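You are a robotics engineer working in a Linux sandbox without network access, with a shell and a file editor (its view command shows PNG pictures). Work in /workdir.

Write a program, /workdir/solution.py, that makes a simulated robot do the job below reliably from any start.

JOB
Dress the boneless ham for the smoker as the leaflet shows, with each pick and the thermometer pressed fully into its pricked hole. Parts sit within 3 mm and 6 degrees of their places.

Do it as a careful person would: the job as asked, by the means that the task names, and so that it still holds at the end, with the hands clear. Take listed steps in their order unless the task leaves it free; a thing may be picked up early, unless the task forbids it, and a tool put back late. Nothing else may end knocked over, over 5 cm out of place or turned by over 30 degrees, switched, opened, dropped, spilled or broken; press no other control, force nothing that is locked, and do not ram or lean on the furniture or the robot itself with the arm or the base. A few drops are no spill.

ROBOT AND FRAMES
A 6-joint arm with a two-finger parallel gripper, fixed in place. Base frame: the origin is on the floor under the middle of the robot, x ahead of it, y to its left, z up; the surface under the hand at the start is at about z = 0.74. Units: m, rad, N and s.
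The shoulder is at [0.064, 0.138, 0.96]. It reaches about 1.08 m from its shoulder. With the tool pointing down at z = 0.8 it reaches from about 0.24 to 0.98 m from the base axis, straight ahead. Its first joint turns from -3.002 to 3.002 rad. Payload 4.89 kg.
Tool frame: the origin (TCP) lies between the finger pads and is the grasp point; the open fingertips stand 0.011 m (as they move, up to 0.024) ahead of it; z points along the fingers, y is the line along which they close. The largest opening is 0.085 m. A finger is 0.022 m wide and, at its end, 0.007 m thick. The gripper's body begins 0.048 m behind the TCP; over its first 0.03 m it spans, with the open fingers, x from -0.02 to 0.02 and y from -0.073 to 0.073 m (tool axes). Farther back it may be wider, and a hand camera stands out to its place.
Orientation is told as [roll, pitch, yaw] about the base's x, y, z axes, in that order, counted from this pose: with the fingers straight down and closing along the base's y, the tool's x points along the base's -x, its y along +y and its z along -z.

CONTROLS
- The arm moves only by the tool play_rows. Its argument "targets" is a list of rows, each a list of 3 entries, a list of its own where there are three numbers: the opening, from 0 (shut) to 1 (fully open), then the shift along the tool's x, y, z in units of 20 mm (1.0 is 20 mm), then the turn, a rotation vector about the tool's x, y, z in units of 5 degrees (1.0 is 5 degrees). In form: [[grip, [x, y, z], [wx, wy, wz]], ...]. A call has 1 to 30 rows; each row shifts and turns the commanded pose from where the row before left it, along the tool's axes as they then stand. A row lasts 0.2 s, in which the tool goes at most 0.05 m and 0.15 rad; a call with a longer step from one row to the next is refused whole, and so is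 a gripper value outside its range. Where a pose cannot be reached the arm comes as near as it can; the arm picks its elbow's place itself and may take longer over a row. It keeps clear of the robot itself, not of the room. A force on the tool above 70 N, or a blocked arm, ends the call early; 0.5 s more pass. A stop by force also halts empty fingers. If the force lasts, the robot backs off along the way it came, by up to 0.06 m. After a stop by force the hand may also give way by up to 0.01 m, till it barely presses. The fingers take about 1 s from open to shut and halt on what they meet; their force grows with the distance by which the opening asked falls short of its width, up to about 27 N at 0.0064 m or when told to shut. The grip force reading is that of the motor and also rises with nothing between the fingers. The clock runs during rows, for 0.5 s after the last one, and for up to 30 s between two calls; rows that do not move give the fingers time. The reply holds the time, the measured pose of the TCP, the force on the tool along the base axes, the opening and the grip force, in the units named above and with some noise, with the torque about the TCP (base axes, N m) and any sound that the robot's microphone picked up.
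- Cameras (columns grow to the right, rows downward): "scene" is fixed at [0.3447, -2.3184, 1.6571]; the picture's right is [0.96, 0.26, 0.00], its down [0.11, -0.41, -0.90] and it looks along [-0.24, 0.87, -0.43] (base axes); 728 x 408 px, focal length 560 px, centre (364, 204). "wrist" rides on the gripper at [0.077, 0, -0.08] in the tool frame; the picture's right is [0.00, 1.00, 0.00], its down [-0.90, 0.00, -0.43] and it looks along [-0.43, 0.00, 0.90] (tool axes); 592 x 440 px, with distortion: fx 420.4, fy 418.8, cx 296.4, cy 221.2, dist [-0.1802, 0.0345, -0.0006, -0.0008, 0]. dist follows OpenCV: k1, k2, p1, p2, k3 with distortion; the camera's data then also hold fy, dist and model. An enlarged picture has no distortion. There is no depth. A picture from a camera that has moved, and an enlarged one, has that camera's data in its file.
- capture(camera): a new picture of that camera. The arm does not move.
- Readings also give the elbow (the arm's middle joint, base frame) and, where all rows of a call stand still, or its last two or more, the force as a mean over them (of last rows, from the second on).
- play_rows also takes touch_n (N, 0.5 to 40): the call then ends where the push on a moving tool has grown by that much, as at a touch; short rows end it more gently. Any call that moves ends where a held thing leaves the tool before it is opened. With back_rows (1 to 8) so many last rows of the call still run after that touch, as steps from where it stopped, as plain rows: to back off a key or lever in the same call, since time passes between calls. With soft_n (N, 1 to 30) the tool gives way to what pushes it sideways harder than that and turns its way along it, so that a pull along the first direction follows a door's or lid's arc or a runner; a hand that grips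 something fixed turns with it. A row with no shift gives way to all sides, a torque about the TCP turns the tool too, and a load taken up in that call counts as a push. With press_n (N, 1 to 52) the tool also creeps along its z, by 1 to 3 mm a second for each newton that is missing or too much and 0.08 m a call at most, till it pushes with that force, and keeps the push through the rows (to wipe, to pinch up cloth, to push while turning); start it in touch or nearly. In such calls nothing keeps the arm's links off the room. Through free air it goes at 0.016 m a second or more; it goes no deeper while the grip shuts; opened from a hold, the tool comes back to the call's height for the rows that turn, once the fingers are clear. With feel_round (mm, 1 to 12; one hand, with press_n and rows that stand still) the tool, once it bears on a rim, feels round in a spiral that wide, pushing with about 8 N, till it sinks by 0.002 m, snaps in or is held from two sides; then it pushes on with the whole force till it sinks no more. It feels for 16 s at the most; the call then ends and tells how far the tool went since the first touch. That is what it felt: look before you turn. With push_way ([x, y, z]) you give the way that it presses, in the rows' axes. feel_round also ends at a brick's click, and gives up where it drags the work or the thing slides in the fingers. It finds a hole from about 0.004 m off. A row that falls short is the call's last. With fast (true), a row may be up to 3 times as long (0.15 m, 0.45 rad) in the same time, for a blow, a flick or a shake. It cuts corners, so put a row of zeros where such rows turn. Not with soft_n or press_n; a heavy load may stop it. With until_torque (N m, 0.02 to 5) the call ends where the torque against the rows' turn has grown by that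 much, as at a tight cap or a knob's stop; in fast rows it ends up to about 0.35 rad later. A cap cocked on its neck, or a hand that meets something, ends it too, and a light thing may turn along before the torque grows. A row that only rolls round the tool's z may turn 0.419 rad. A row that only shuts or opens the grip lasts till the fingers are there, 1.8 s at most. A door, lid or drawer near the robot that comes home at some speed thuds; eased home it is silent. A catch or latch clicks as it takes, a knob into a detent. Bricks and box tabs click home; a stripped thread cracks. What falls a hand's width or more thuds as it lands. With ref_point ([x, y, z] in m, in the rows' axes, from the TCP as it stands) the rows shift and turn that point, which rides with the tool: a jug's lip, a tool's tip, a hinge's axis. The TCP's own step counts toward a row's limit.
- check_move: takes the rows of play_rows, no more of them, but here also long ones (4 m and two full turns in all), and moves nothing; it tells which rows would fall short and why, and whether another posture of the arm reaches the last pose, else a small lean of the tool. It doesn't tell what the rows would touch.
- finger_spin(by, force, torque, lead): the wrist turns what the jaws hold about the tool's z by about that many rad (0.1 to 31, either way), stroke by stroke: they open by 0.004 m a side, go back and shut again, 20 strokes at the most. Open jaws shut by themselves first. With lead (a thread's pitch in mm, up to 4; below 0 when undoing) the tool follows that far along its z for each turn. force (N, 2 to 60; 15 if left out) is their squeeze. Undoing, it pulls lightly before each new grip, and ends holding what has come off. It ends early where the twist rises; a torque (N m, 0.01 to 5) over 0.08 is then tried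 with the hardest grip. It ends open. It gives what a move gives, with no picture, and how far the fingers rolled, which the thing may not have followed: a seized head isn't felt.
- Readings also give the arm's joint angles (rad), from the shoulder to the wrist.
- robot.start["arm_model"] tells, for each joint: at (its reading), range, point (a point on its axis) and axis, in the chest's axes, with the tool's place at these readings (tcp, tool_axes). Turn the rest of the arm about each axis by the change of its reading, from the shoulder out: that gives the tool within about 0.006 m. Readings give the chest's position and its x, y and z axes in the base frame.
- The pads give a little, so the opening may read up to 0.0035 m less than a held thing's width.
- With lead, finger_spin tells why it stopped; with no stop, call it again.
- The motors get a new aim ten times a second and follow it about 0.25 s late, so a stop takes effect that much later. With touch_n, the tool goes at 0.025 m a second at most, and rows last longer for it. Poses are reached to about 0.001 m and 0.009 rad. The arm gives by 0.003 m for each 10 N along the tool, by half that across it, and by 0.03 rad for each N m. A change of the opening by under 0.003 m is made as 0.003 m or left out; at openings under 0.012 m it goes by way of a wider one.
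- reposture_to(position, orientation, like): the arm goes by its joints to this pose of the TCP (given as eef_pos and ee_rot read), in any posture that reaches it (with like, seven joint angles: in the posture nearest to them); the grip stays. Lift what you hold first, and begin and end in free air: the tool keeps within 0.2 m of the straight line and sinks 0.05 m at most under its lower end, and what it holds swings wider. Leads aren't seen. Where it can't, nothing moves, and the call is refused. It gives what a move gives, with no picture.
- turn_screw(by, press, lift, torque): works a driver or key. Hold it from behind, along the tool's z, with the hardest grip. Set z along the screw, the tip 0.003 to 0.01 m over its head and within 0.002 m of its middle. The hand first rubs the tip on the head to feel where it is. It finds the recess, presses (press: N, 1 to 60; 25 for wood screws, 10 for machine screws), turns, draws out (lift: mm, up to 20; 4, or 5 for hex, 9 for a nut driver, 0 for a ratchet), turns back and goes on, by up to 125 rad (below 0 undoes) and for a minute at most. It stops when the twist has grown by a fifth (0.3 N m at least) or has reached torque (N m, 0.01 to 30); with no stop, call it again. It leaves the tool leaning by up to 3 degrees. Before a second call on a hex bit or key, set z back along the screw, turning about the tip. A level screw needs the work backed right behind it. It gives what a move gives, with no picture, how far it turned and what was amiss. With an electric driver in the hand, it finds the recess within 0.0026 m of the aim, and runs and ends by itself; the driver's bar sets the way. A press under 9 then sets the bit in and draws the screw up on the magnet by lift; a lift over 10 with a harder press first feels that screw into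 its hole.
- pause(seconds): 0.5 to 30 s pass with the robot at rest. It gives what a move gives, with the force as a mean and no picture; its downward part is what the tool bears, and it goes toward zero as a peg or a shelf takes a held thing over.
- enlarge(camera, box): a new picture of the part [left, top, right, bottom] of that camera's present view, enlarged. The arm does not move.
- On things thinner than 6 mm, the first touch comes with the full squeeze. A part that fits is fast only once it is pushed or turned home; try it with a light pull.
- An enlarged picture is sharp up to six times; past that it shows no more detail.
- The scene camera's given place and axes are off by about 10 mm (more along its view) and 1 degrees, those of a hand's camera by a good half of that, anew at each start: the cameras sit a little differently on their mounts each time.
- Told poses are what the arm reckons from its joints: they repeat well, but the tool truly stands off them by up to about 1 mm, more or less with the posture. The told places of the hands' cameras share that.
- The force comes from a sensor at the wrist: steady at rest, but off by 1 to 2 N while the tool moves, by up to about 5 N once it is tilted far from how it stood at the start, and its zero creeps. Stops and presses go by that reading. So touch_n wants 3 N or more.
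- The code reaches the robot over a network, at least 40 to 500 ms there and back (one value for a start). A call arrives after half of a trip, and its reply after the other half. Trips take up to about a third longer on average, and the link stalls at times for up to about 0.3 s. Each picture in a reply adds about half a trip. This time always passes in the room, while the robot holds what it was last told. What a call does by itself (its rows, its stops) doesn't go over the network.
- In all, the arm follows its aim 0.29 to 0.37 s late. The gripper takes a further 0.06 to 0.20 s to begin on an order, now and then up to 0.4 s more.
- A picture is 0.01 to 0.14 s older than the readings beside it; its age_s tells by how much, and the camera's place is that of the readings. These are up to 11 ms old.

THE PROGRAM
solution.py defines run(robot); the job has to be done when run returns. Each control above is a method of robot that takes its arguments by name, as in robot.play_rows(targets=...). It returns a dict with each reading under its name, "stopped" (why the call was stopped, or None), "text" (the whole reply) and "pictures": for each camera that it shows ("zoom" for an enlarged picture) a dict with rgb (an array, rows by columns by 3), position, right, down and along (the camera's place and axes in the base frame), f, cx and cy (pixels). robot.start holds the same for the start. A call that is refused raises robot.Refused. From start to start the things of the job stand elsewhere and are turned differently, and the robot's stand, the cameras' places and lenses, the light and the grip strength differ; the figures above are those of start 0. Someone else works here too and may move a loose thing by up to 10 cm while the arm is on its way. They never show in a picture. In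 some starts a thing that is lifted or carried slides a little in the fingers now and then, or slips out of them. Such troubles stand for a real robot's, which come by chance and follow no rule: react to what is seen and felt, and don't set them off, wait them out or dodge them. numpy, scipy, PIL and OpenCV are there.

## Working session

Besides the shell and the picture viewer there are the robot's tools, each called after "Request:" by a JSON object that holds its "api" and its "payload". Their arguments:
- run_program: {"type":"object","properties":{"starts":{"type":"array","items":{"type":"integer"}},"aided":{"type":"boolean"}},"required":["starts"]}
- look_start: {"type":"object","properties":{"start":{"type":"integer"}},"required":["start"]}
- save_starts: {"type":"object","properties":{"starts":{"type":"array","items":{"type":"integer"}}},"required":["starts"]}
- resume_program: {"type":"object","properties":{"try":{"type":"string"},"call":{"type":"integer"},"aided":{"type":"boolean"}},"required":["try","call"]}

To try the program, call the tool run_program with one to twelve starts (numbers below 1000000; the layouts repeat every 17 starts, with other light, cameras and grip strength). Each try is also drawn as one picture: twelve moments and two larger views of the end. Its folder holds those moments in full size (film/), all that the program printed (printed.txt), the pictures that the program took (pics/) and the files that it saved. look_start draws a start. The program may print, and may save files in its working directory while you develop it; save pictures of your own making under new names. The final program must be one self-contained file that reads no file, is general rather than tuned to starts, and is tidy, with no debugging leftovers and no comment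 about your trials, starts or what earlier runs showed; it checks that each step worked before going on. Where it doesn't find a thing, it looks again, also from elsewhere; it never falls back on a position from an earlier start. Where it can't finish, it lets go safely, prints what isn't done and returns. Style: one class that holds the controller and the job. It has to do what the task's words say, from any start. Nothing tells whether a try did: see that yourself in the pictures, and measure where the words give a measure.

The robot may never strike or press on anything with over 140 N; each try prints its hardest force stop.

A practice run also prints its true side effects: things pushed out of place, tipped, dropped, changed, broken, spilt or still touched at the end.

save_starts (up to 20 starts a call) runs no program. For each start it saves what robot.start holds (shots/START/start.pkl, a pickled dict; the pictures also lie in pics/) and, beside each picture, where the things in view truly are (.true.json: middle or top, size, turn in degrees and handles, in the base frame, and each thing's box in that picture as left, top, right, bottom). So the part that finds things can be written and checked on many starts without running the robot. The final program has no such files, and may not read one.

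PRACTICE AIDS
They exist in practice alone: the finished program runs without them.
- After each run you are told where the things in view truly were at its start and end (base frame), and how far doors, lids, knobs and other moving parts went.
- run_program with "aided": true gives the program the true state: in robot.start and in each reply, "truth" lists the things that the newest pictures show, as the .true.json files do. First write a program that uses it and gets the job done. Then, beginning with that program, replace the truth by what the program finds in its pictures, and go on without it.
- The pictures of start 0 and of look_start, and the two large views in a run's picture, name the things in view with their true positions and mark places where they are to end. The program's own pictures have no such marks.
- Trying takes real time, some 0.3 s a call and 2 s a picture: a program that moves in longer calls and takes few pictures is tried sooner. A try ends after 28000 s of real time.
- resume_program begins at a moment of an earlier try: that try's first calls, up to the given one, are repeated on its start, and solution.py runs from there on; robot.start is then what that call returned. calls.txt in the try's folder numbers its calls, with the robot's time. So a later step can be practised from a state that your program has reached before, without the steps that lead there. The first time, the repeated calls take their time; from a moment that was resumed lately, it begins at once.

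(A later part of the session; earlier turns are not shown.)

```bash
cd /workdir && ls && cat build.sh && cat xres.py | head -50 && ls runs | tail -20
```

```text
base.py
build.sh
cal.py
dev.py
dev_common.py
e1.py
e2.py
e3.py
ed.py
exp1.py
exp2.py
exp3.py
fault.txt
g1.py
g2.py
g3.py
g4.py
h.py
lay.py
lib.py
m.py
mkres.py
mm.py
mock.py
mont.py
near.py
only.py
pics
ringsonly.py
runs
shots
show.py
sm.py
solution.py
src
start0
t1.py
t10.py
t11.py
t12.py
t13.py
t14.py
t15.py
t16.py
t17.py
t18.py
t19.py
t2.py
t20.py
t21.py
t22.py
t23.py
t24.py
t25.py
t26.py
t27.py
t28.py
t29.py
t3.py
t30.py
t31.py
t32.py
t33.py
t34.py
t35.py
t36.py
t37.py
t38.py
t39.py
t4.py
t40.py
t41.py
t42.py
t43.py
t44.py
t45.py
t46.py
t5.py
t6.py
t7.py
t8.py
t9.py
tmp
unused.py
x35.py
x42.py
xres.py
#!/bin/bash
cat src/*.py "$@" > solution.py
import base64
STATE=pickle.loads(base64.b64decode("gASV6R4AAAAAAAB9lCiMBXNuYXBzlEsAjANhcm2UjAV0eXBlc5SMD1NpbXBsZU5hbWVzcGFjZZSTlClSlH2UKIwFcGl2b3SUjBZudW1weS5fY29yZS5tdWx0aWFycmF5lIwMX3JlY29uc3RydWN0lJOUjAVudW1weZSMB25kYXJyYXmUk5RLAIWUQwFilIeUUpQoSwFLA4WUaAyMBWR0eXBllJOUjAJmOJSJiIeUUpQoSwOMATyUTk5OSv////9K/////0sAdJRiiUMY2qz6XG3Frj8tQxzr4jYqv5p3nKIjue4/lHSUYowGb2Zmc2V0lGgJjAZzY2FsYXKUk5RoGEMIY4FtzAQmwT+UhpRSlIwFdXBwZXKUaB9oGEMIVJ9OKf0y2z+UhpRSlIwEZm9yZZRoH2gYQwjQ2GHhjRfZP5SGlFKUjAV3cmlzdJRoH2gYQwhjJwaSwZu5P5SGlFKUjAR0b29slGgfaBhDCOMOgiss+s4/lIaUUpSMCW1vc3Rfcm9sbJRHQAhvRJEpiJCMCW1vc3RfYmVuZJRHQAbmEoOQQtl1YowFbW91bnSUaAtoDksAhZRoEIeUUpQoSwFLBoWUaBiJQzBTC9121Y1iv9pbVPVX6YQ/0oB+escBgb+LwjBxX09yP0XTJJNNx2S/iTmyarJDdT+UdJRijAp0b2xkX3NoaWZ0lGgLaA5LAIWUaBCHlFKUKEsBSwOFlGgYiUMYIyV1ApoIa7+AuH9Iv31NvwAAAAAAAAAAlHSUYowHbGVuc19hdJRoC2gOSwCFlGgQh5RSlChLAUsDhZRoGIlDGHbAyqFFtrM/DMGBOM+owDyDFK5H4Xq0v5R0lGKMCWxlbnNfYXhlc5RoC2gOSwCFlGgQh5RSlChLAUsDSwOGlGgYiUNIAAAAAAAAvDy8RcSI+uHsv3DUVmp+jdu/AAAAAAAA8D8AAAAAAACoPAAAAAAAAMA8AAAAAAAAtrxv1FZqfo3bv7xFxIj64ew/lHSUYowEd29vZJRoC2gOSwCFlGgQh5RSlChLAUsChZRoFYwCZjSUiYiHlFKUKEsDaBlOTk5K/////0r/////SwB0lGKJQwgAqF++OJsuv5R0lGKMBnNvbGlkc5R9lCiMBXRhYmxllGgFKVKUfZQojAZwbGFuZXOUaAtoDksAhZRoEIeUUpQoSwFLBksEhpRoWIlDYMJ1Nb/dkzS/AAAAgBRwtr/dkzS/wnU1PwAAAADSwATAAAAAAAAAAAAAAIC/LFThPgAAAAAAAAAAAACAP+N2Pb/dkzQ/wnU1vwAAAIBdfva/wnU1P92TND8AAAAA9sckwJR0lGKMA2xvd5RoC2gOSwCFlGgQh5RSlChLAUsDhZRoGIlDGJvawcSayQPANiOBlY72AsCfviehhSrcP5R0lGKMBGhpZ2iUaAtoDksAhZRoEIeUUpQoSwFLA4WUaBiJQxigbAY5mXcJQAUkR2ilSgpA6Xgtatyu5z+UdJRidWKMA2hhbZRoBSlSlH2UKGhhaAtoDksAhZRo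EIeUUpQoSwFLeksEhpRoWIlCoAcAAPNVer/FQc297gc8PtyNBD4tS3q/U3POvYCZPD5kVgQ+Pel3v9hEy70jSGq+mzjpPgqYd7+0ndW9x1NtvoB76z4WZnC/SQmSPu96RD4fy5y9X2Jwv2lMkj7E+0M+5YucvUhcbr8nt44+ivFwvk/Vhz6DMW6/EveQPgUzbr76jIU+o7hjv3w52b4JjC0+cSyKPqOpY7/TYtm+xvctPr0Lij6okGG/8SrXvjsRXr7X8BI/ZxZhv/KV2L6NS2C+1ZETP8LGRL8LcRw/AYpBPr2Fkr7zwkS/n3kcPwJZQT4NfZK+vE1Dv8LrGj+Z9mi+DsNCPf0oQ7+YMxs/oeVnvnV0PD3L9j+/lG0kv2xxIj5vo6w+ovE/vyZxJL8ImSI+e5OsPts5Pr938CK/PbFTvs7MHz9DDz6/vxAjvy2HVL7R9x8/kRM9v9n0m71jeys/IQivvveZPL/yQZ+9/fQrPz2qr75yrjK/yhZZPiMcLz+DVwG/yWsyvzIqVz75hS8/SIIBvythMb9rX6m+rQMkPyHsV77J9TC/WKWpvn1lJD+OYVm+8ukkv+KJP78ImSI+wzGyPmTmJL8Mjz+/bHEiPolDsj5diCO/Yag9vy2HVL6SuSI/MGgjvw3TPb89sVO+VJYiP4n9G79hJUU/AllBPpDP1b7y9Bu/KylFPwGKQT667NW+hrgav56KQz+h5We+u96svZdwGr8wr0M/mfZovi+FrL2rIBm/8y8DvyK6HT+Rrgu+RvwYvxwqA79J4h0/02YMvs5KE797M+o+VpMtP2yVKL8GPRO/BNjpPte9LT8mpCi/VJADv+XNGL8iuh0/u7cCvmSKA7+EqRi/SeIdP6B8A76yeem+eJQTP1aTLT9Sz0G/UB7pvpGGEz/XvS0/ZPhBv4WB2r77ZGO/xvctPl6ooj5CWNq+CXRjvwmMLT560KI+Z7HZvgHSYL+NS2C+dKYfPwBH2L6zTGG/OxFevv4kHz8xhKq+NsAwv31lJD+QQjO+yj6qvq0rMb+tAyQ/DZIxvmUdkb5FkHA/xPtDPs8gHr9D2pC+55NwP+96RD59Rx6/08qPvv9ebj8FM26+FguNvraKjb4NiW4/ivFwvgbljL5SVFe+f9AyPyMcLz8xa2i/aWhVvoqNMj/5hS8/d8Rov2d92r0Hh3e/x1Ntvm2iDD+oYNO9ujp6v4CZPD4CZ2E+XS/SvZhFer/uBzw+0bJhPjgm0L0K2Xe/I0hqvs2rCz9t+KK9R408v/30Kz+jsoy+sK2fvSQHPb9jeys/W+GLvgAAAAAAAACAAACAvz8GQD8AAACAAAAAAAAAgD+Pk1e/sK2fPSQHPT9jeys/oQyCv234oj1HjTw//fQrP3Mugr84JtA9Ctl3PyNIar4hGdu+XS/SPZhFej/uBzw+pjtDv6hg0z26Ono/gJk8PiNgQ79nfdo9B4d3P8dTbb6Nctq+aWhVPoqNMr/5hS8/0dfSvlJUVz5/0DK/IxwvP9pa0r62io0+DYluv4rxcL5WFsg+08qPPv9ebr8FM26+/QDGPkPakD7nk3C/73pEPkuWTj1lHZE+RZBwv8T7Qz5aRk89yj6qPq0rMT+tAyQ/TlqHvzGEqj42wDA/fWUkP/tqh78AR9g+s0xhPzsRXr6pkQC/Z7HZPgHSYD+NS2C+VSEAv0JY2j4JdGM/CYwtPnsOUb+Fgdo++2RjP8b3LT56I1G/UB7pPpGGE7/XvS0/wTkNv7J56T54lBO/VpMtP9kkDb9kigM/hKkYP0niHT8WAYe/VJADP+XNGD8iuh0/hvuGvwY9Ez8E2Om+170tP/+NJr/OShM/ezPqvlaTLT+/Xia/RvwYPxwqAz9J4h0/z+OFv6sgGT/zLwM/IrodP6vchb+XcBo/MK9Dv5n2aL7PFEI+hrgaP56KQ7+h5We+w49APvL0Gz8rKUW/AYpBPkxpEr6J/Rs/YSVFvwJZQT7tVRK+MGgjPw3TPT89sVO+3ykEv12IIz9hqD0/LYdUvkP2A79k5iQ/DI8/P2xxIj7ZT1C/8ukkP+KJPz8ImSI+glZQv8n1MD9Ypak+fWUkPxungr8rYTE/a1+pPq0DJD8Mj4K/yWsyPzIqV775hS8/F65Qv3KuMj/KFlm+IxwvPxpBUL/3mTw/8kGfPf30Kz8X4XK/kRM9P9n0mz1jeys/34Vyv0MPPj+/ECM/LYdUvoE0Ab/bOT4/d/AiPz2xU75XYAG/ovE/PyZxJD8ImSI+XodNv8v2Pz+UbSQ/bHEiPs5/Tb/9KEM/mDMbv6HlZ74fDWw9vE1DP8LrGr+Z9mi+tYVsPfPCRD+feRy/AllBPnZ9jL7CxkQ/C3EcvwGKQT6fm4y+ZxZhP/KV2D6NS2C+bhnovqiQ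YT/xKtc+OxFevgC76L6jqWM/02LZPsb3LT4q1US/o7hjP3w52T4JjC0+drxEv4Mxbj8S95C+BTNuviYuGb5IXG4/J7eOvorxcL7/Rxm+X2JwP2lMkr7E+0M+1jX7vhZmcD9JCZK+73pEPmiJ+74KmHc/tJ3VPcdTbb4zqay+Pel3P9hEyz0jSGq+I/qsvi1Lej9Tc849gJk8PvwbLL/zVXo/xUHNPe4HPD5q8iu/lHSUYmhoaAtoDksAhZRoEIeUUpQoSwFLA4WUaBiJQxis9N8R/J7NP7XClsZJYtU/OzFM78cA6D+UdJRiaG9oC2gOSwCFlGgQh5RSlChLAUsDhZRoGIlDGFLXE88Tht8/owVbyZwN4z/GnTPrcfLqP5R0lGJ1YowHbGVhZmxldJRoBSlSlH2UKGhhaAtoDksAhZRoEIeUUpQoSwFLBUsEhpRoWIlDUPQPQ7+EyiU/AAAAAJl4lb7gzge/JMkfv+fVEj9+8WY+AAAAgAAAAIAAAIC/43Y9P4TKJT/0D0M/AAAAAF4ier/0D0M/hMolvwAAAABKIwO+lHSUYmhoaAtoDksAhZRoEIeUUpQoSwFLA4WUaBiJQxjNXDJQdqfSPxon7rfdseA/6Xgtatyu5z+UdJRiaG9oC2gOSwCFlGgQh5RSlChLAUsDhZRoGIlDGGWgpkghX+c/p+h5Kcjf7T8P++YFHAnwP5R0lGJ1YowFc3RhbmSUaAUpUpR9lChoYWgLaA5LAIWUaBCHlFKUKEsBSwZLBIaUaFiJQ2AAAIC/AAAAgAAAAIAvbiO9AAAAAAAAgL8AAAAAqDXNvQAAAIAAAACAAACAv2srdj0AAACAAAAAgAAAgD9Q/Gi/AAAAAAAAgD8AAACA8WPMvQAAgD8AAACAAAAAgEHxI76UdJRiaGhoC2gOSwCFlGgQh5RSlChLAUsDhZRoGIlDGFqGONbFbaS/vCcPC7Wmub/QrPpcbcWuP5R0lGJob2gLaA5LAIWUaBCHlFKUKEsBSwOFlGgYiUMYBHgLJCh+xD94CyQofoy5PwDeAgmKH+0/lHSUYnVijAVib2FyZJRoBSlSlH2UKGhhaAtoDksAhZRoEIeUUpQoSwFLBksEhpRoWIlDYMJ1Nb/dkzS/AAAAgOJy2T7dkzS/wnU1PwAAAIDolei+AAAAgAAAAIAAAIC/zsg1PwAAAIAAAACAAACAP1GJQL/dkzQ/wnU1vwAAAIDQiJy+wnU1P92TND8AAAAAPoY5v5R0lGJoaGgLaA5LAIWUaBCHlFKUKEsBSwOFlGgYiUMYgICA9/7ak78qw6hW0Ta1P/NP0doZueY/lHSUYmhvaAtoDksAhZRoEIeUUpQoSwFLA4WUaBiJQxgXTM7I0VbnP9bqQiCBqeo/5SIfPSoR6D+UdJRidWKMCmlubmVyIHJhY2uUaAUpUpR9lChoYWgLaA5LAIWUaBCHlFKUKEsBSwZLBIaUaFiJQ2DCdTW/3ZM0vwAAAIDVcO4+3ZM0v8J1NT8AAAAAXX3WPQAAAAAAAAAAAACAv87INT8AAAAAAAAAAAAAgD/Cxkq/3ZM0P8J1Nb8AAACASgMMvsJ1NT/dkzQ/AAAAAEQHL7+UdJRiaGhoC2gOSwCFlGgQh5RSlChLAUsDhZRoGIlDGAM4oMnO2tk/gFJgQWykzT/zT9HaGbnmP5R0lGJob2gLaA5LAIWUaBCHlFKUKEsBSwOFlGgYiUMYuMipKS6Y4j9v8+CVQh3aPy0EmlHYWOk/lHSUYnVijApvdXRlciByYWNrlGgFKVKUfZQoaGFoC2gOSwCFlGgQh5RSlChLAUsGSwSGlGhYiUNgwnU1v92TNL8AAACA1XDuPt2TNL/CdTU/AAAAAAvOLT4AAAAAAAAAAAAAgL/OyDU/AAAAAAAAAAAAAIA/wsZKv92TND/CdTW/AAAAgKaSTr7CdTU/3ZM0PwAAAABEBy+/lHSUYmhoaAtoDksAhZRoEIeUUpQoSwFLA4WUaBiJQxg6bG2zAsrcP5IE1vasvsc/80/R2hm55j+UdJRiaG9oC2gOSwCFlGgQh5RSlChLAUsDhZRoGIlDGNRikB7ID+Q/eMyb8GIq1z8tBJpR2FjpP5R0lGJ1YowFYmxvY2uUaAUpUpR9lChoYWgLaA5LAIWUaBCHlFKUKEsBSwZLBIaUaFiJQ2DCdTW/3ZM0vwAAAIAxhA4/3ZM0v8J1NT8AAAAAjo54PgAAAAAAAAAAAACAv87INT8AAAAAAAAAAAAAgD9DXE6/3ZM0P8J1Nb8AAACA3rWOvsJ1NT/dkzQ/AAAAAH27F7+UdJRiaGhoC2gOSwCFlGgQh5RSlChLAUsDhZRoGIlDGCTT+/0+G+I/36B42pL5yD/zT9HaGbnmP5R0lGJob2gLaA5LAIWU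aBCHlFKUKEsBSwOFlGgYiUMYIb1LOVC84z/RSLjH133PP9KfXnKIy+k/lHSUYnVijAhlbmQgd2FsbJRoBSlSlH2UKGhhaAtoDksAhZRoEIeUUpQoSwFLBksEhpRoWIlDYMJ1Nb/dkzS/AAAAgBRwtr/dkzS/wnU1PwAAAICjgcm/AAAAgAAAAIAAAIC/LFThPgAAAAAAAACAAACAP7ldD8DdkzQ/wnU1vwAAAIA8LC8/wnU1P92TND8AAAAA9sckwJR0lGJoaGgLaA5LAIWUaBCHlFKUKEsBSwOFlGgYiUMYKndBUEv3AMCXfoQ4sKbgv5++J6GFKtw/lHSUYmhvaAtoDksAhZRoEIeUUpQoSwFLA4WUaBiJQxhN/rvaRnr1P45+Dl3OdAdAOl6LGrfrAUCUdJRidWKMCWJhY2sgd2FsbJRoBSlSlH2UKGhhaAtoDksAhZRoEIeUUpQoSwFLBksEhpRoWIlDYMJ1Nb/dkzS/AAAAgD5IiD/dkzS/wnU1PwAAAADSwATAAAAAAAAAAAAAAIC/LFThPgAAAAAAAAAAAACAP7ldD8DdkzQ/wnU1vwAAAIBdfva/wnU1P92TND8AAAAA9scEwJR0lGJoaGgLaA5LAIWUaBCHlFKUKEsBSwOFlGgYiUMYIoCzZq+r5r+caZYmzqXjv5++J6GFKtw/lHSUYmhvaAtoDksAhZRoEIeUUpQoSwFLA4WUaBiJQxgpx80twqEGQJTAxvNVeAdAOl6LGrfrAUCUdJRidWKMBXNoZWxmlGgFKVKUfZQoaGFoC2gOSwCFlGgQh5RSlChLAUsGSwSGlGhYiUNgwnU1v92TNL8AAACA7M1aP92TNL/CdTU/AAAAANLABMAAAAAAAAAAAAAAgL9dDbc/AAAAAAAAAAAAAIA/uV0PwN2TND/CdTW/AAAAgF1+9r/CdTU/3ZM0PwAAAAD2xwTAlHSUYmhoaAtoDksAhZRoEIeUUpQoSwFLA4WUaBiJQxgSv8CsGG/rv0SqMGVJY+i/f5O6pavh9j+UdJRiaG9oC2gOSwCFlGgQh5RSlChLAUsDhZRoGIlDGCnHzS3CoQZAlMDG81V4B0A6Xosat+sBQJR0lGJ1YnWMBWxvb3NllF2UjARob21llH2UKIwEcmluZ5RLAYaUaAUpUpR9lCiMBGtpbmSUakwBAACMAmF0lGgLaA5LAIWUaBCHlFKUKEsBSwOFlGgYiUMYFb+FLwHs2j9tN+RcHr7dPy4zFre+I+s/lHSUYowEYXhpc5RoC2gOSwCFlGgQh5RSlChLAUsDhZRoGIlDGAAAAAAAAACAAAAAAAAAAIAAAAAAAADwv5R0lGJ1YmpMAQAASwKGlGgFKVKUfZQoalABAABqTAEAAGpRAQAAaAtoDksAhZRoEIeUUpQoSwFLA4WUaBiJQxh7VB8ppizXP8Ip5b+3v+A/EEDIW0Ik6z+UdJRialgBAABoC2gOSwCFlGgQh5RSlChLAUsDhZRoGIlDGAAAAAAAAACAAAAAAAAAAIAAAAAAAADwv5R0lGJ1YmpMAQAASwOGlGgFKVKUfZQoalABAABqTAEAAGpRAQAAaAtoDksAhZRoEIeUUpQoSwFLA4WUaBiJQxhItu56TCnXPwd+WIqV/dk/kFBRIMgi6z+UdJRialgBAABoC2gOSwCFlGgQh5RSlChLAUsDhZRoGIlDGAAAAAAAAACAAAAAAAAAAIAAAAAAAADwv5R0lGJ1YmpMAQAASwSGlGgFKVKUfZQoalABAABqTAEAAGpRAQAAaAtoDksAhZRoEIeUUpQoSwFLA4WUaBiJQxhHs+oeb2nTPwSu4oUPv90/arbiKsgj6z+UdJRialgBAABoC2gOSwCFlGgQh5RSlChLAUsDhZRoGIlDGAAAAAAAAACAAAAAAAAAAIAAAAAAAADwv5R0lGJ1YowGY2hlcnJ5lEsBhpRoBSlSlH2UKGpQAQAAaowBAABqUQEAAGgLaA5LAIWUaBCHlFKUKEsBSwOFlGgYiUMYFb+FLwHs2j9tN+RcHr7dP4IWvFKDROs/lHSUYmpYAQAAaAtoDksAhZRoEIeUUpQoSwFLA4WUaBiJQxgAAAAAAAAAgAAAAAAAAACAAAAAAAAA8L+UdJRidWJqjAEAAEsChpRoBSlSlH2UKGpQAQAAaowBAABqUQEAAGgLaA5LAIWUaBCHlFKUKEsBSwOFlGgYiUMYe1QfKaYs1z/CKeW/t7/gP2QjbvcGRes/lHSUYmpYAQAAaAtoDksAhZRoEIeUUpQoSwFLA4WUaBiJQxgAAAAAAAAAgAAAAAAAAACAAAAAAAAA8L+UdJRidWJqjAEAAEsDhpRoBSlSlH2UKGpQAQAAaowBAABqUQEAAGgLaA5LAIWUaBCHlFKUKEsBSwOF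lGgYiUMYSLbuekwp1z8HfliKlf3ZP+Qz97uMQ+s/lHSUYmpYAQAAaAtoDksAhZRoEIeUUpQoSwFLA4WUaBiJQxgAAAAAAAAAgAAAAAAAAACAAAAAAAAA8L+UdJRidWJqjAEAAEsEhpRoBSlSlH2UKGpQAQAAaowBAABqUQEAAGgLaA5LAIWUaBCHlFKUKEsBSwOFlGgYiUMYR7PqHm9p0z8EruKFD7/dP76ZiMaMROs/lHSUYmpYAQAAaAtoDksAhZRoEIeUUpQoSwFLA4WUaBiJQxgAAAAAAAAAgAAAAAAAAACAAAAAAAAA8L+UdJRidWKMB2t1bXF1YXSUSwWGlGgFKVKUfZQoalABAABqyQEAAGpRAQAAaAtoDksAhZRoEIeUUpQoSwFLA4WUaBiJQxjmIqmZV5vaP5vkOCfwluA/UFhV0kRm6z+UdJRialgBAABoC2gOSwCFlGgQh5RSlChLAUsDhZRoGIlDGAAAAAAAAACAAAAAAAAAAIAAAAAAAADwv5R0lGJ1YmrJAQAASwaGlGgFKVKUfZQoalABAABqyQEAAGpRAQAAaAtoDksAhZRoEIeUUpQoSwFLA4WUaBiJQxjh6iUpBOvaP3D+XPSt/Nk/xRZLp+Rk6z+UdJRialgBAABoC2gOSwCFlGgQh5RSlChLAUsDhZRoGIlDGAAAAAAAAACAAAAAAAAAAIAAAAAAAADwv5R0lGJ1YmrJAQAASweGlGgFKVKUfZQoalABAABqyQEAAGpRAQAAaAtoDksAhZRoEIeUUpQoSwFLA4WUaBiJQxjaPHsy5mvTP83bEHRpwOA/62lVMC9l6z+UdJRialgBAABoC2gOSwCFlGgQh5RSlChLAUsDhZRoGIlDGAAAAAAAAACAAAAAAAAAAIAAAAAAAADwv5R0lGJ1YmrJAQAASwiGlGgFKVKUfZQoalABAABqyQEAAGpRAQAAaAtoDksAhZRoEIeUUpQoSwFLA4WUaBiJQxgdc7kUsLjTP17yDbW1T9o/5u3wbjRk6z+UdJRialgBAABoC2gOSwCFlGgQh5RSlChLAUsDhZRoGIlDGAAAAAAAAACAAAAAAAAAAIAAAAAAAADwv5R0lGJ1YnWMB2RvdWJ0ZWSUXZSMBGhlbGSUTowFdHJpZXOUSwCMCHNldGJhY2tzlEsAjAdzdXJ2ZXlzlEsAaHZoBSlSlH2UKGpRAQAAaAtoDksAhZRoEIeUUpQoSwFLA4WUaBiJQxjU6AHsyCrXP/1mpqzBvt0/xp0z63Hy6j+UdJRijAN5YXeUaB9oGEMIvsSq4g8s6b+UhpRSlHVijAVob2xlc5RoC2gOSwCFlGgQh5RSlChLAUsJSwOGlGgYiUPYsdlBYL0q1z+dIvKzgr/dPwkkqR1A8uo/Fb+FLwHs2j9tN+RcHr7dPzBenc2X8uo/e1QfKaYs1z/CKeW/t7/gPxJrT3Ib8+o/SLbuekwp1z8HfliKlf3ZP5J72Dah8eo/R7PqHm9p0z8EruKFD7/dP2zhaUGh8uo/5iKpmVeb2j+b5Dgn8JbgP6q8kLGU8+o/4eolKQTr2j9w/lz0rfzZPx97hoY08uo/2jx7MuZr0z/N2xB0acDgP0XOkA9/8uo/HXO5FLC40z9e8g21tU/aP0BSLE6E8eo/lHSUYmheaB9oGEMI6Xgtatyu5z+UhpRSlGi1aAtoDksAhZRoEIeUUpQoSwFLA4WUaBiJQxgTSBLR+bfWPzsDGEtbUN0/h0HYzfI16b+UdJRiaItoC2gOSwCFlGgQh5RSlChLAUsDhZRoGIlDGOtx6JUZ5dw/KVg0cvsL5T/8ZNHj7Irmv5R0lGJ1Lg=="))
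def fwp(s):
    vars(s).update(STATE); s.settle(); s.survey()
Dev.find_work_place=fwp
Dev.learn_arm=lambda s,st: None
MAXT=4
038_start36
038_start37
038_start38
038_start39
038_start40
038_start41
038_start42
038_start43
039_start42
041_start35
042_start42
042_start44
042_start45
042_start46
042_start47
042_start48
042_start49
042_start50
042_start51
042_start52
```

```bash
cd /workdir && sed -n 400,425p runs/042_start48/calls.txt; cat dev.py; cat mkres.py
```

```text
400 947.8 s play_rows
401 947.8 s capture
402 951.8 s play_rows
403 951.9 s capture
404 961.2 s play_rows
405 963.0 s play_rows
406 963.0 s capture
407 966.6 s play_rows
408 968.3 s play_rows
409 970.9 s play_rows
410 972.2 s play_rows
411 973.2 s pause
412 975.5 s play_rows
413 982.1 s play_rows
414 982.1 s capture
415 986.5 s play_rows
416 986.6 s capture
417 990.2 s play_rows
418 990.2 s capture
419 992.4 s play_rows
420 992.4 s capture
421 995.0 s play_rows
422 995.0 s capture
423 997.3 s play_rows
424 997.4 s capture
425 1000.1 s play_rows


import pickle, time, traceback, copy, os, resource, faulthandler
faulthandler.enable(open('fault.txt', 'w'))
np.set_printoptions(precision=1, suppress=True, linewidth=200)
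LOG, PICS, STATES = [], [], {}
OFF = {'ring': 0, 'cherry': .01, 'kumquat': .01, 'thermometer': .047}
class Proxy:
    n = 0; truth = []; t = 0
    def __init__(s, robot): s.r = robot; s.start = robot.start; s.Refused = robot.Refused
    def __getattr__(s, name):
        def call(**k):
            o = getattr(s.r, name)(**k); Proxy.n += 1; Proxy.t = o.get('time_s', Proxy.t)
            if name == 'capture': Proxy.truth = o.get('truth') or []
            if o['stopped'] and 'tool changed' not in o['stopped']: print('  stop:', o['stopped'][:90], 'F', np.array(o['ft_force']))
            for l in o['text'].split('\n'):
                if 'heard' in l: print('  !!', l[:60])
            return o
        return call
def print(*a): LOG.append(f'{Proxy.n} ' + ' '.join(str(x) for x in a)); open('log.txt', 'a').write(LOG[-1] + '\n')
def terr(p):
    c = p.at + p.axis * OFF[p.kind]; T = [t for t in Proxy.truth if p.kind in t['name']]
    if not T: return ''
    t = min(T, key=lambda t: np.linalg.norm(t['centre'] - c))
    return f"err {(c - t['centre']) * 1000} dtilt {angle_between(p.axis, -UP) / DEG - t['tilt']:.0f} tilt {t['tilt']}"
class Dev(HamDresser):
    tag = ''
    def state(s): return copy.deepcopy({k: v for k, v in vars(s).items() if k not in ('robot', 'hands', 'rng')})
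    def make_view(s, pic):
        PICS.append(dict(n=Proxy.n, pic={k: v for k, v in pic.items() if k != 'rgb'}, p=s.at.copy(), R=s.axes.copy(), w=s.opening, truth=Proxy.truth))
        return HamDresser.make_view(s, pic)
    def find_work_place(s):
        HamDresser.find_work_place(s); print('found', [p.kind[:2] + f'{p.merit:.1f}' for p in s.loose], 'table', round(s.table * 1000, 1))
    def find_board(s, v):
        q = HamDresser.find_board(s, v); print('board q', round(q, 2)); return q
    def survey(s):
        HamDresser.survey(s); print('survey', [p.kind[:2] + f'{p.merit:.1f}' for p in s.loose])
    def advance(s, kind, holes):
        STATES[Proxy.n] = s.state(); print('== advance', kind, holes, f't={Proxy.t:.0f}'); return HamDresser.advance(s, kind, holes)
    def examine(s, part):
        STATES[Proxy.n] = s.state()
        p, v = HamDresser.examine(s, part); print('examine', p.kind, f'm{p.match:.2f} M{p.merit:.2f}', terr(p), 'moved', (p.at - part.at) * 1000); return p, v
    def take(s, part, g, views):
        a = part.axis @ g.axes
        print('take', part.kind, f'cost {g.cost:.1f}', 'DPL'[g.use], f'w {g.width*1000:.0f} open {g.opening*1000:.0f} lean {np.arctan2(a[0],a[2])/DEG:.0f} ay {a[1]:.2f} tilt {angle_between(g.axes[:,2],-UP)/DEG:.0f}', 'blocked' if g.blockers else '')
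        HamDresser.take(s, part, g, views); print(f'  last look {s.last:.2f} held w {s.opening*1000:.1f} asked {s.asked*1000:.1f} f {s.squeeze:.1f}')
    def set_grip(s, w):
        HamDresser.set_grip(s, w)
        if s.tag == 'close': s.steps += f' {w*1000:.1f}>{s.opening*1000:.1f}:{s.squeeze:.1f}'
    def close_jaws(s, w):
        s.tag = 'close'; s.steps = ''; HamDresser.close_jaws(s, w); s.tag = ''; print('  grips', s.steps)
    def sweep(s, part, q): STATES[Proxy.n] = s.state(); print('sweep', part.kind, (q.end - q.start) * 1000, len(q.blockers)); HamDresser.sweep(s, part, q)
    def see_held(s, give):
        STATES[Proxy.n] = s.state()
        b = s.held; h, q = HamDresser.see_held(s, give)
        print(f'measure m {q:.2f} lean {np.arctan2(h.axis[0],h.axis[2])/DEG:.0f}', 'dat', (h.at - b.at) * 1000, 'dtip', (part_tip(h) - part_tip(b)) * 1000, terr(moved(h, s.aim, s.aim_axes))); return h, q
    def seen_near(s, *a):
        p = HamDresser.seen_near(s, *a); s.last = p.match; return p
    fits = None
    def refit(s, v, g, *a):
        p = HamDresser.refit(s, v, g, *a)
        if s.fits is not None: s.fits.append(f'{p.kind[0]}{p.match:.2f}{(p.at - g.at) * 1000}')
        return p
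    skip = (); troubles = 0
    def choose_part(s, kind): return HamDresser.choose_part(s, kind)
    def recover(s):
        s.troubles += 1
        if s.troubles > MAXT: raise Abort()
        HamDresser.recover(s)
    def do_steps(s):
        mine = [st for st in STEPS if st[0] not in s.skip]; rest = [st for st in STEPS if st[0] in s.skip]
        STEPS[:] = mine + rest; s.n_mine = len(mine); HamDresser.do_steps(s)
    def inspect(s):
        STATES[Proxy.n] = s.state()
        n = len(s.home); s.fits = []; HamDresser.inspect(s); print('inspect', n, '->', len(s.home), ' '.join(s.fits)); s.fits = None
        if s.skip and not any(s.missing(*st) for st in STEPS[:s.n_mine]): raise Abort()
    def find_released(s, part, hole):
        STATES[Proxy.n] = s.state()
        p = HamDresser.find_released(s, part, hole); print('released', f'm{s.last:.2f}', 'off', (p.at - s.holes[hole] - SEAT[p.kind] * UP) * 1000, 'letgo', (part.at - s.holes[hole] - SEAT[p.kind] * UP) * 1000, terr(p)); return p
    def go_exactly(s, at, axes):
        HamDresser.go_exactly(s, at, axes)
    def pivot(s): print('pivot'); HamDresser.pivot(s)
    def lay_down(s): print('lay down'); HamDresser.lay_down(s)
    def press_home(s, part, hole):
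        print('press', f'proud {(part.at[2]-s.holes[hole][2]-SEAT[part.kind])*1000:.1f}'); HamDresser.press_home(s, part, hole)
    def feel(s, at, axes=None, force=6.0, step=5 * MM):
        r = HamDresser.feel(s, at, axes, force, step)
        print('  feel', force, r, (s.at - at) * 1000, 'F', s.force)
        return r
MAXT = 10
ONLY = {}
class Abort(BaseException): pass
def run(robot):
    s = Dev(Proxy(robot)); t0 = time.time()
    for k, v in ONLY.items():
        if np.linalg.norm(np.array(k) - s.at) < 0.002: Dev.skip = v
    try: s.dress()
    except BaseException: print(traceback.format_exc()[-900:])
    finally:
        print('end', f't={Proxy.t:.0f} real {time.time()-t0:.0f} cpu {time.process_time():.0f} mem {resource.getrusage(0).ru_maxrss//1024}')
        pickle.dump(dict(pics=PICS, states=STATES), open('log.pkl', 'wb')); open('log.txt', 'w').write('\n'.join(LOG) + '\n')
# mkres.py RUN kinds : dev tail that takes over the calibration of an unaided run
from h import *
import base64
r=URun(sys.argv[1]); h=r.h; r.dressed(sys.argv[2].split(','))
st={k:v for k,v in vars(h).items() if k not in('robot','hands','rng','at','axes','aim','aim_axes','opening','force','squeeze','stopped','asked')}
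open('xres.py','w').write(f'''import base64
STATE=pickle.loads(base64.b64decode("{base64.b64encode(pickle.dumps(st)).decode()}"))
def fwp(s):
    vars(s).update(STATE); s.settle(); s.survey()
Dev.find_work_place=fwp
Dev.learn_arm=lambda s,st: None
MAXT=4
''')
```

Request:
{"api": "resume_program", "payload": {"try": "042_start48", "call": 412, "aided": true}}

```text
start 48: the program ran to its end; ended at 1430 s after 159 calls; force stops 0; side effects: none; picture: runs/044_start48/film.png
truly, at the start (base frame, m): pineapple ring middle [0.249, 0.645, 0.758], turned -45.0 degrees; pineapple ring middle [0.217, 0.75, 0.758], turned -146.0 degrees; pineapple ring middle [0.051, 0.552, 0.758], turned 147.0 degrees; pineapple ring middle [0.1, 0.677, 0.758], turned 20.0 degrees; cherry pick middle [0.386, 0.182, 0.751], turned 127.0 degrees; cherry pick middle [0.332, 0.224, 0.752], turned -25.0 degrees; cherry pick middle [0.569, 0.434, 0.765], turned 73.0 degrees; kumquat pick middle [0.541, 0.154, 0.764], turned 115.0 degrees; kumquat pick middle [0.413, 0.142, 0.75], turned 102.0 degrees; kumquat pick middle [0.713, 0.363, 0.752], turned 33.0 degrees; meat thermometer middle [0.644, 0.158, 0.758], turned -61.0 degrees; boneless ham middle [0.359, 0.465, 0.797], turned -45.0 degrees
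truly, at the end (base frame, m): pineapple ring middle [0.299, 0.466, 0.848], turned -30.0 degrees; pineapple ring middle [0.359, 0.406, 0.848], turned -175.0 degrees; pineapple ring middle [0.418, 0.465, 0.848], turned 106.0 degrees; pineapple ring middle [0.358, 0.524, 0.848], turned 28.0 degrees; kumquat pick middle [0.417, 0.406, 0.846], turned -178.0 degrees; meat thermometer middle [0.196, 0.658, 0.763], turned -15.0 degrees; boneless ham middle [0.359, 0.465, 0.797], turned -45.0 degrees; carving board middle [0.351, 0.458, 0.773], turned -45.0 degrees; ham garnish leaflet middle [0.51, 0.73, 0.873], turned -40.0 degrees
truly, parts that move: brown carton left bottom flap turns from 90 (shut) to 0 (open) degrees: 0 at the start, 0 to 0 on the way, 0 at the end; brown carton front bottom flap turns from 90 (shut) to 0 (open) degrees: 0 at the start, 0 to 0 on the way, 0 at the end; brown carton back bottom flap turns from 90 (shut) to 0 (open) degrees: 0 at the start, 0 to 0 on the way, 0 at the end; brown carton left wall turns from 90 (shut) to 0 (open) degrees: 2 at the start, 2 to 2 on the way, 2 at the end; brown carton back wall turns from 90 (shut) to 0 (open) degrees: 178 at the start, 178 to 178 on the way, 178 at the end
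```

```bash
cd /workdir && cat runs/044_start48/log.txt | cut -c1-250; cat runs/044_start48/printed.txt | head
```

```text
17 survey ['th1.3']
17 == advance thermometer [0] t=1004
23 examine thermometer m0.51 M1.41 err [ 3.6 -0.5 -1.2] dtilt -0 tilt 161 moved [0.  0.1 0.2]
23 take thermometer cost 5.9 L w 10 open 24 lean 121 ay 0.00 tilt 40 
26   feel 6.0 False [-5.2  1.6 -1.3] F [ 1.8  2.2 -0.2]
27 Trying again: the fingers met something on the way to the thermometer.
46 survey ['th1.3']
46 == advance thermometer [0] t=1086
52 examine thermometer m0.51 M1.39 err [ 3.7 -0.4 -0.8] dtilt 0 tilt 161 moved [-1.   1.9 -1.8]
52 take thermometer cost 6.2 L w 10 open 24 lean 121 ay -0.00 tilt 40 
55   feel 6.0 False [-4.8  1.7 -0.7] F [1.7 2.4 0.2]
56 Trying again: the fingers met something on the way to the thermometer.
75 survey ['th1.3']
75 == advance thermometer [0] t=1178
81 examine thermometer m0.50 M1.37 err [ 3.5 -0.5 -0.9] dtilt 0 tilt 161 moved [ 0.1 -0.5 -0.1]
81 take thermometer cost 6.0 L w 10 open 24 lean 121 ay -0.00 tilt 40 
84   feel 6.0 False [-5.1  1.3  0. ] F [ 1.   2.1 -0.1]
85 Trying again: the fingers met something on the way to the thermometer.
104 survey ['th1.3']
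104 == advance thermometer [0] t=1265
110 examine thermometer m0.50 M1.40 err [ 3.6 -0.5 -1. ] dtilt -0 tilt 161 moved [ 0.2 -0.2  0.3]
110 take thermometer cost 6.4 L w 10 open 24 lean -131 ay -0.00 tilt 30 
113   feel 6.0 True [-0.9 -1.1  1.2] F [0.8 1.5 0.4]
114   grips  5.3>9.9:22.2
115   last look 0.50 held w 9.9 asked 5.3 f 21.5
115 lay down
117   feel 4.0 True [ 1.4  1.2 -1.8] F [ 1.3  0.  -0.1]
119 == advance thermometer [0] t=1335
126 examine thermometer m0.43 M1.62 err [ 2.9 -0.5  0.1] dtilt 1 tilt 78 moved [ 7.1  3.5 -0.5]
126 take thermometer cost 2.2 D w 42 open 56 lean 39 ay -0.00 tilt 40 
129   feel 6.0 False [-4.7 -1.8 -0.7] F [-0.1  0.9  1.2]
130 Trying again: the fingers met something on the way to the thermometer.
149 survey ['th1.6']
149 == advance thermometer [0] t=1400
155 examine thermometer m0.49 M1.71 err [ 2.7 -0.5  0.3] dtilt 1 tilt 78 moved [-0.3 -0.8  0.8]
155 take thermometer cost 1.9 D w 42 open 56 lean 39 ay 0.00 tilt 40 
158   feel 6.0 False [-3.5 -2.2 -0.4] F [-0.2  0.5  1.2]
159 Trying again: the fingers met something on the way to the thermometer.
159 Traceback (most recent call last):
  File "solution.py", line 1978, in run
    try: s.dress()
         ~~~~~~~^^
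  File "solution.py", line 1872, in dress
    self.do_steps()
    ~~~~~~~~~~~~~^^
  File "solution.py", line 1953, in do_steps
    STEPS[:] = mine + rest; s.n_mine = len(mine); HamDresser.do_steps(s)
                                                  ~~~~~~~~~~~~~~~~~~~^^^
  File "solution.py", line 1843, in do_steps
    self.recover()
    ~~~~~~~~~~~~^^
  File "solution.py", line 1949, in recover
    if s.troubles > MAXT: raise Abort()
                          ^^^^^^^^^^^^^
<run_path>.Abort

159 end t=1430 real 708 cpu 182 mem 398
```

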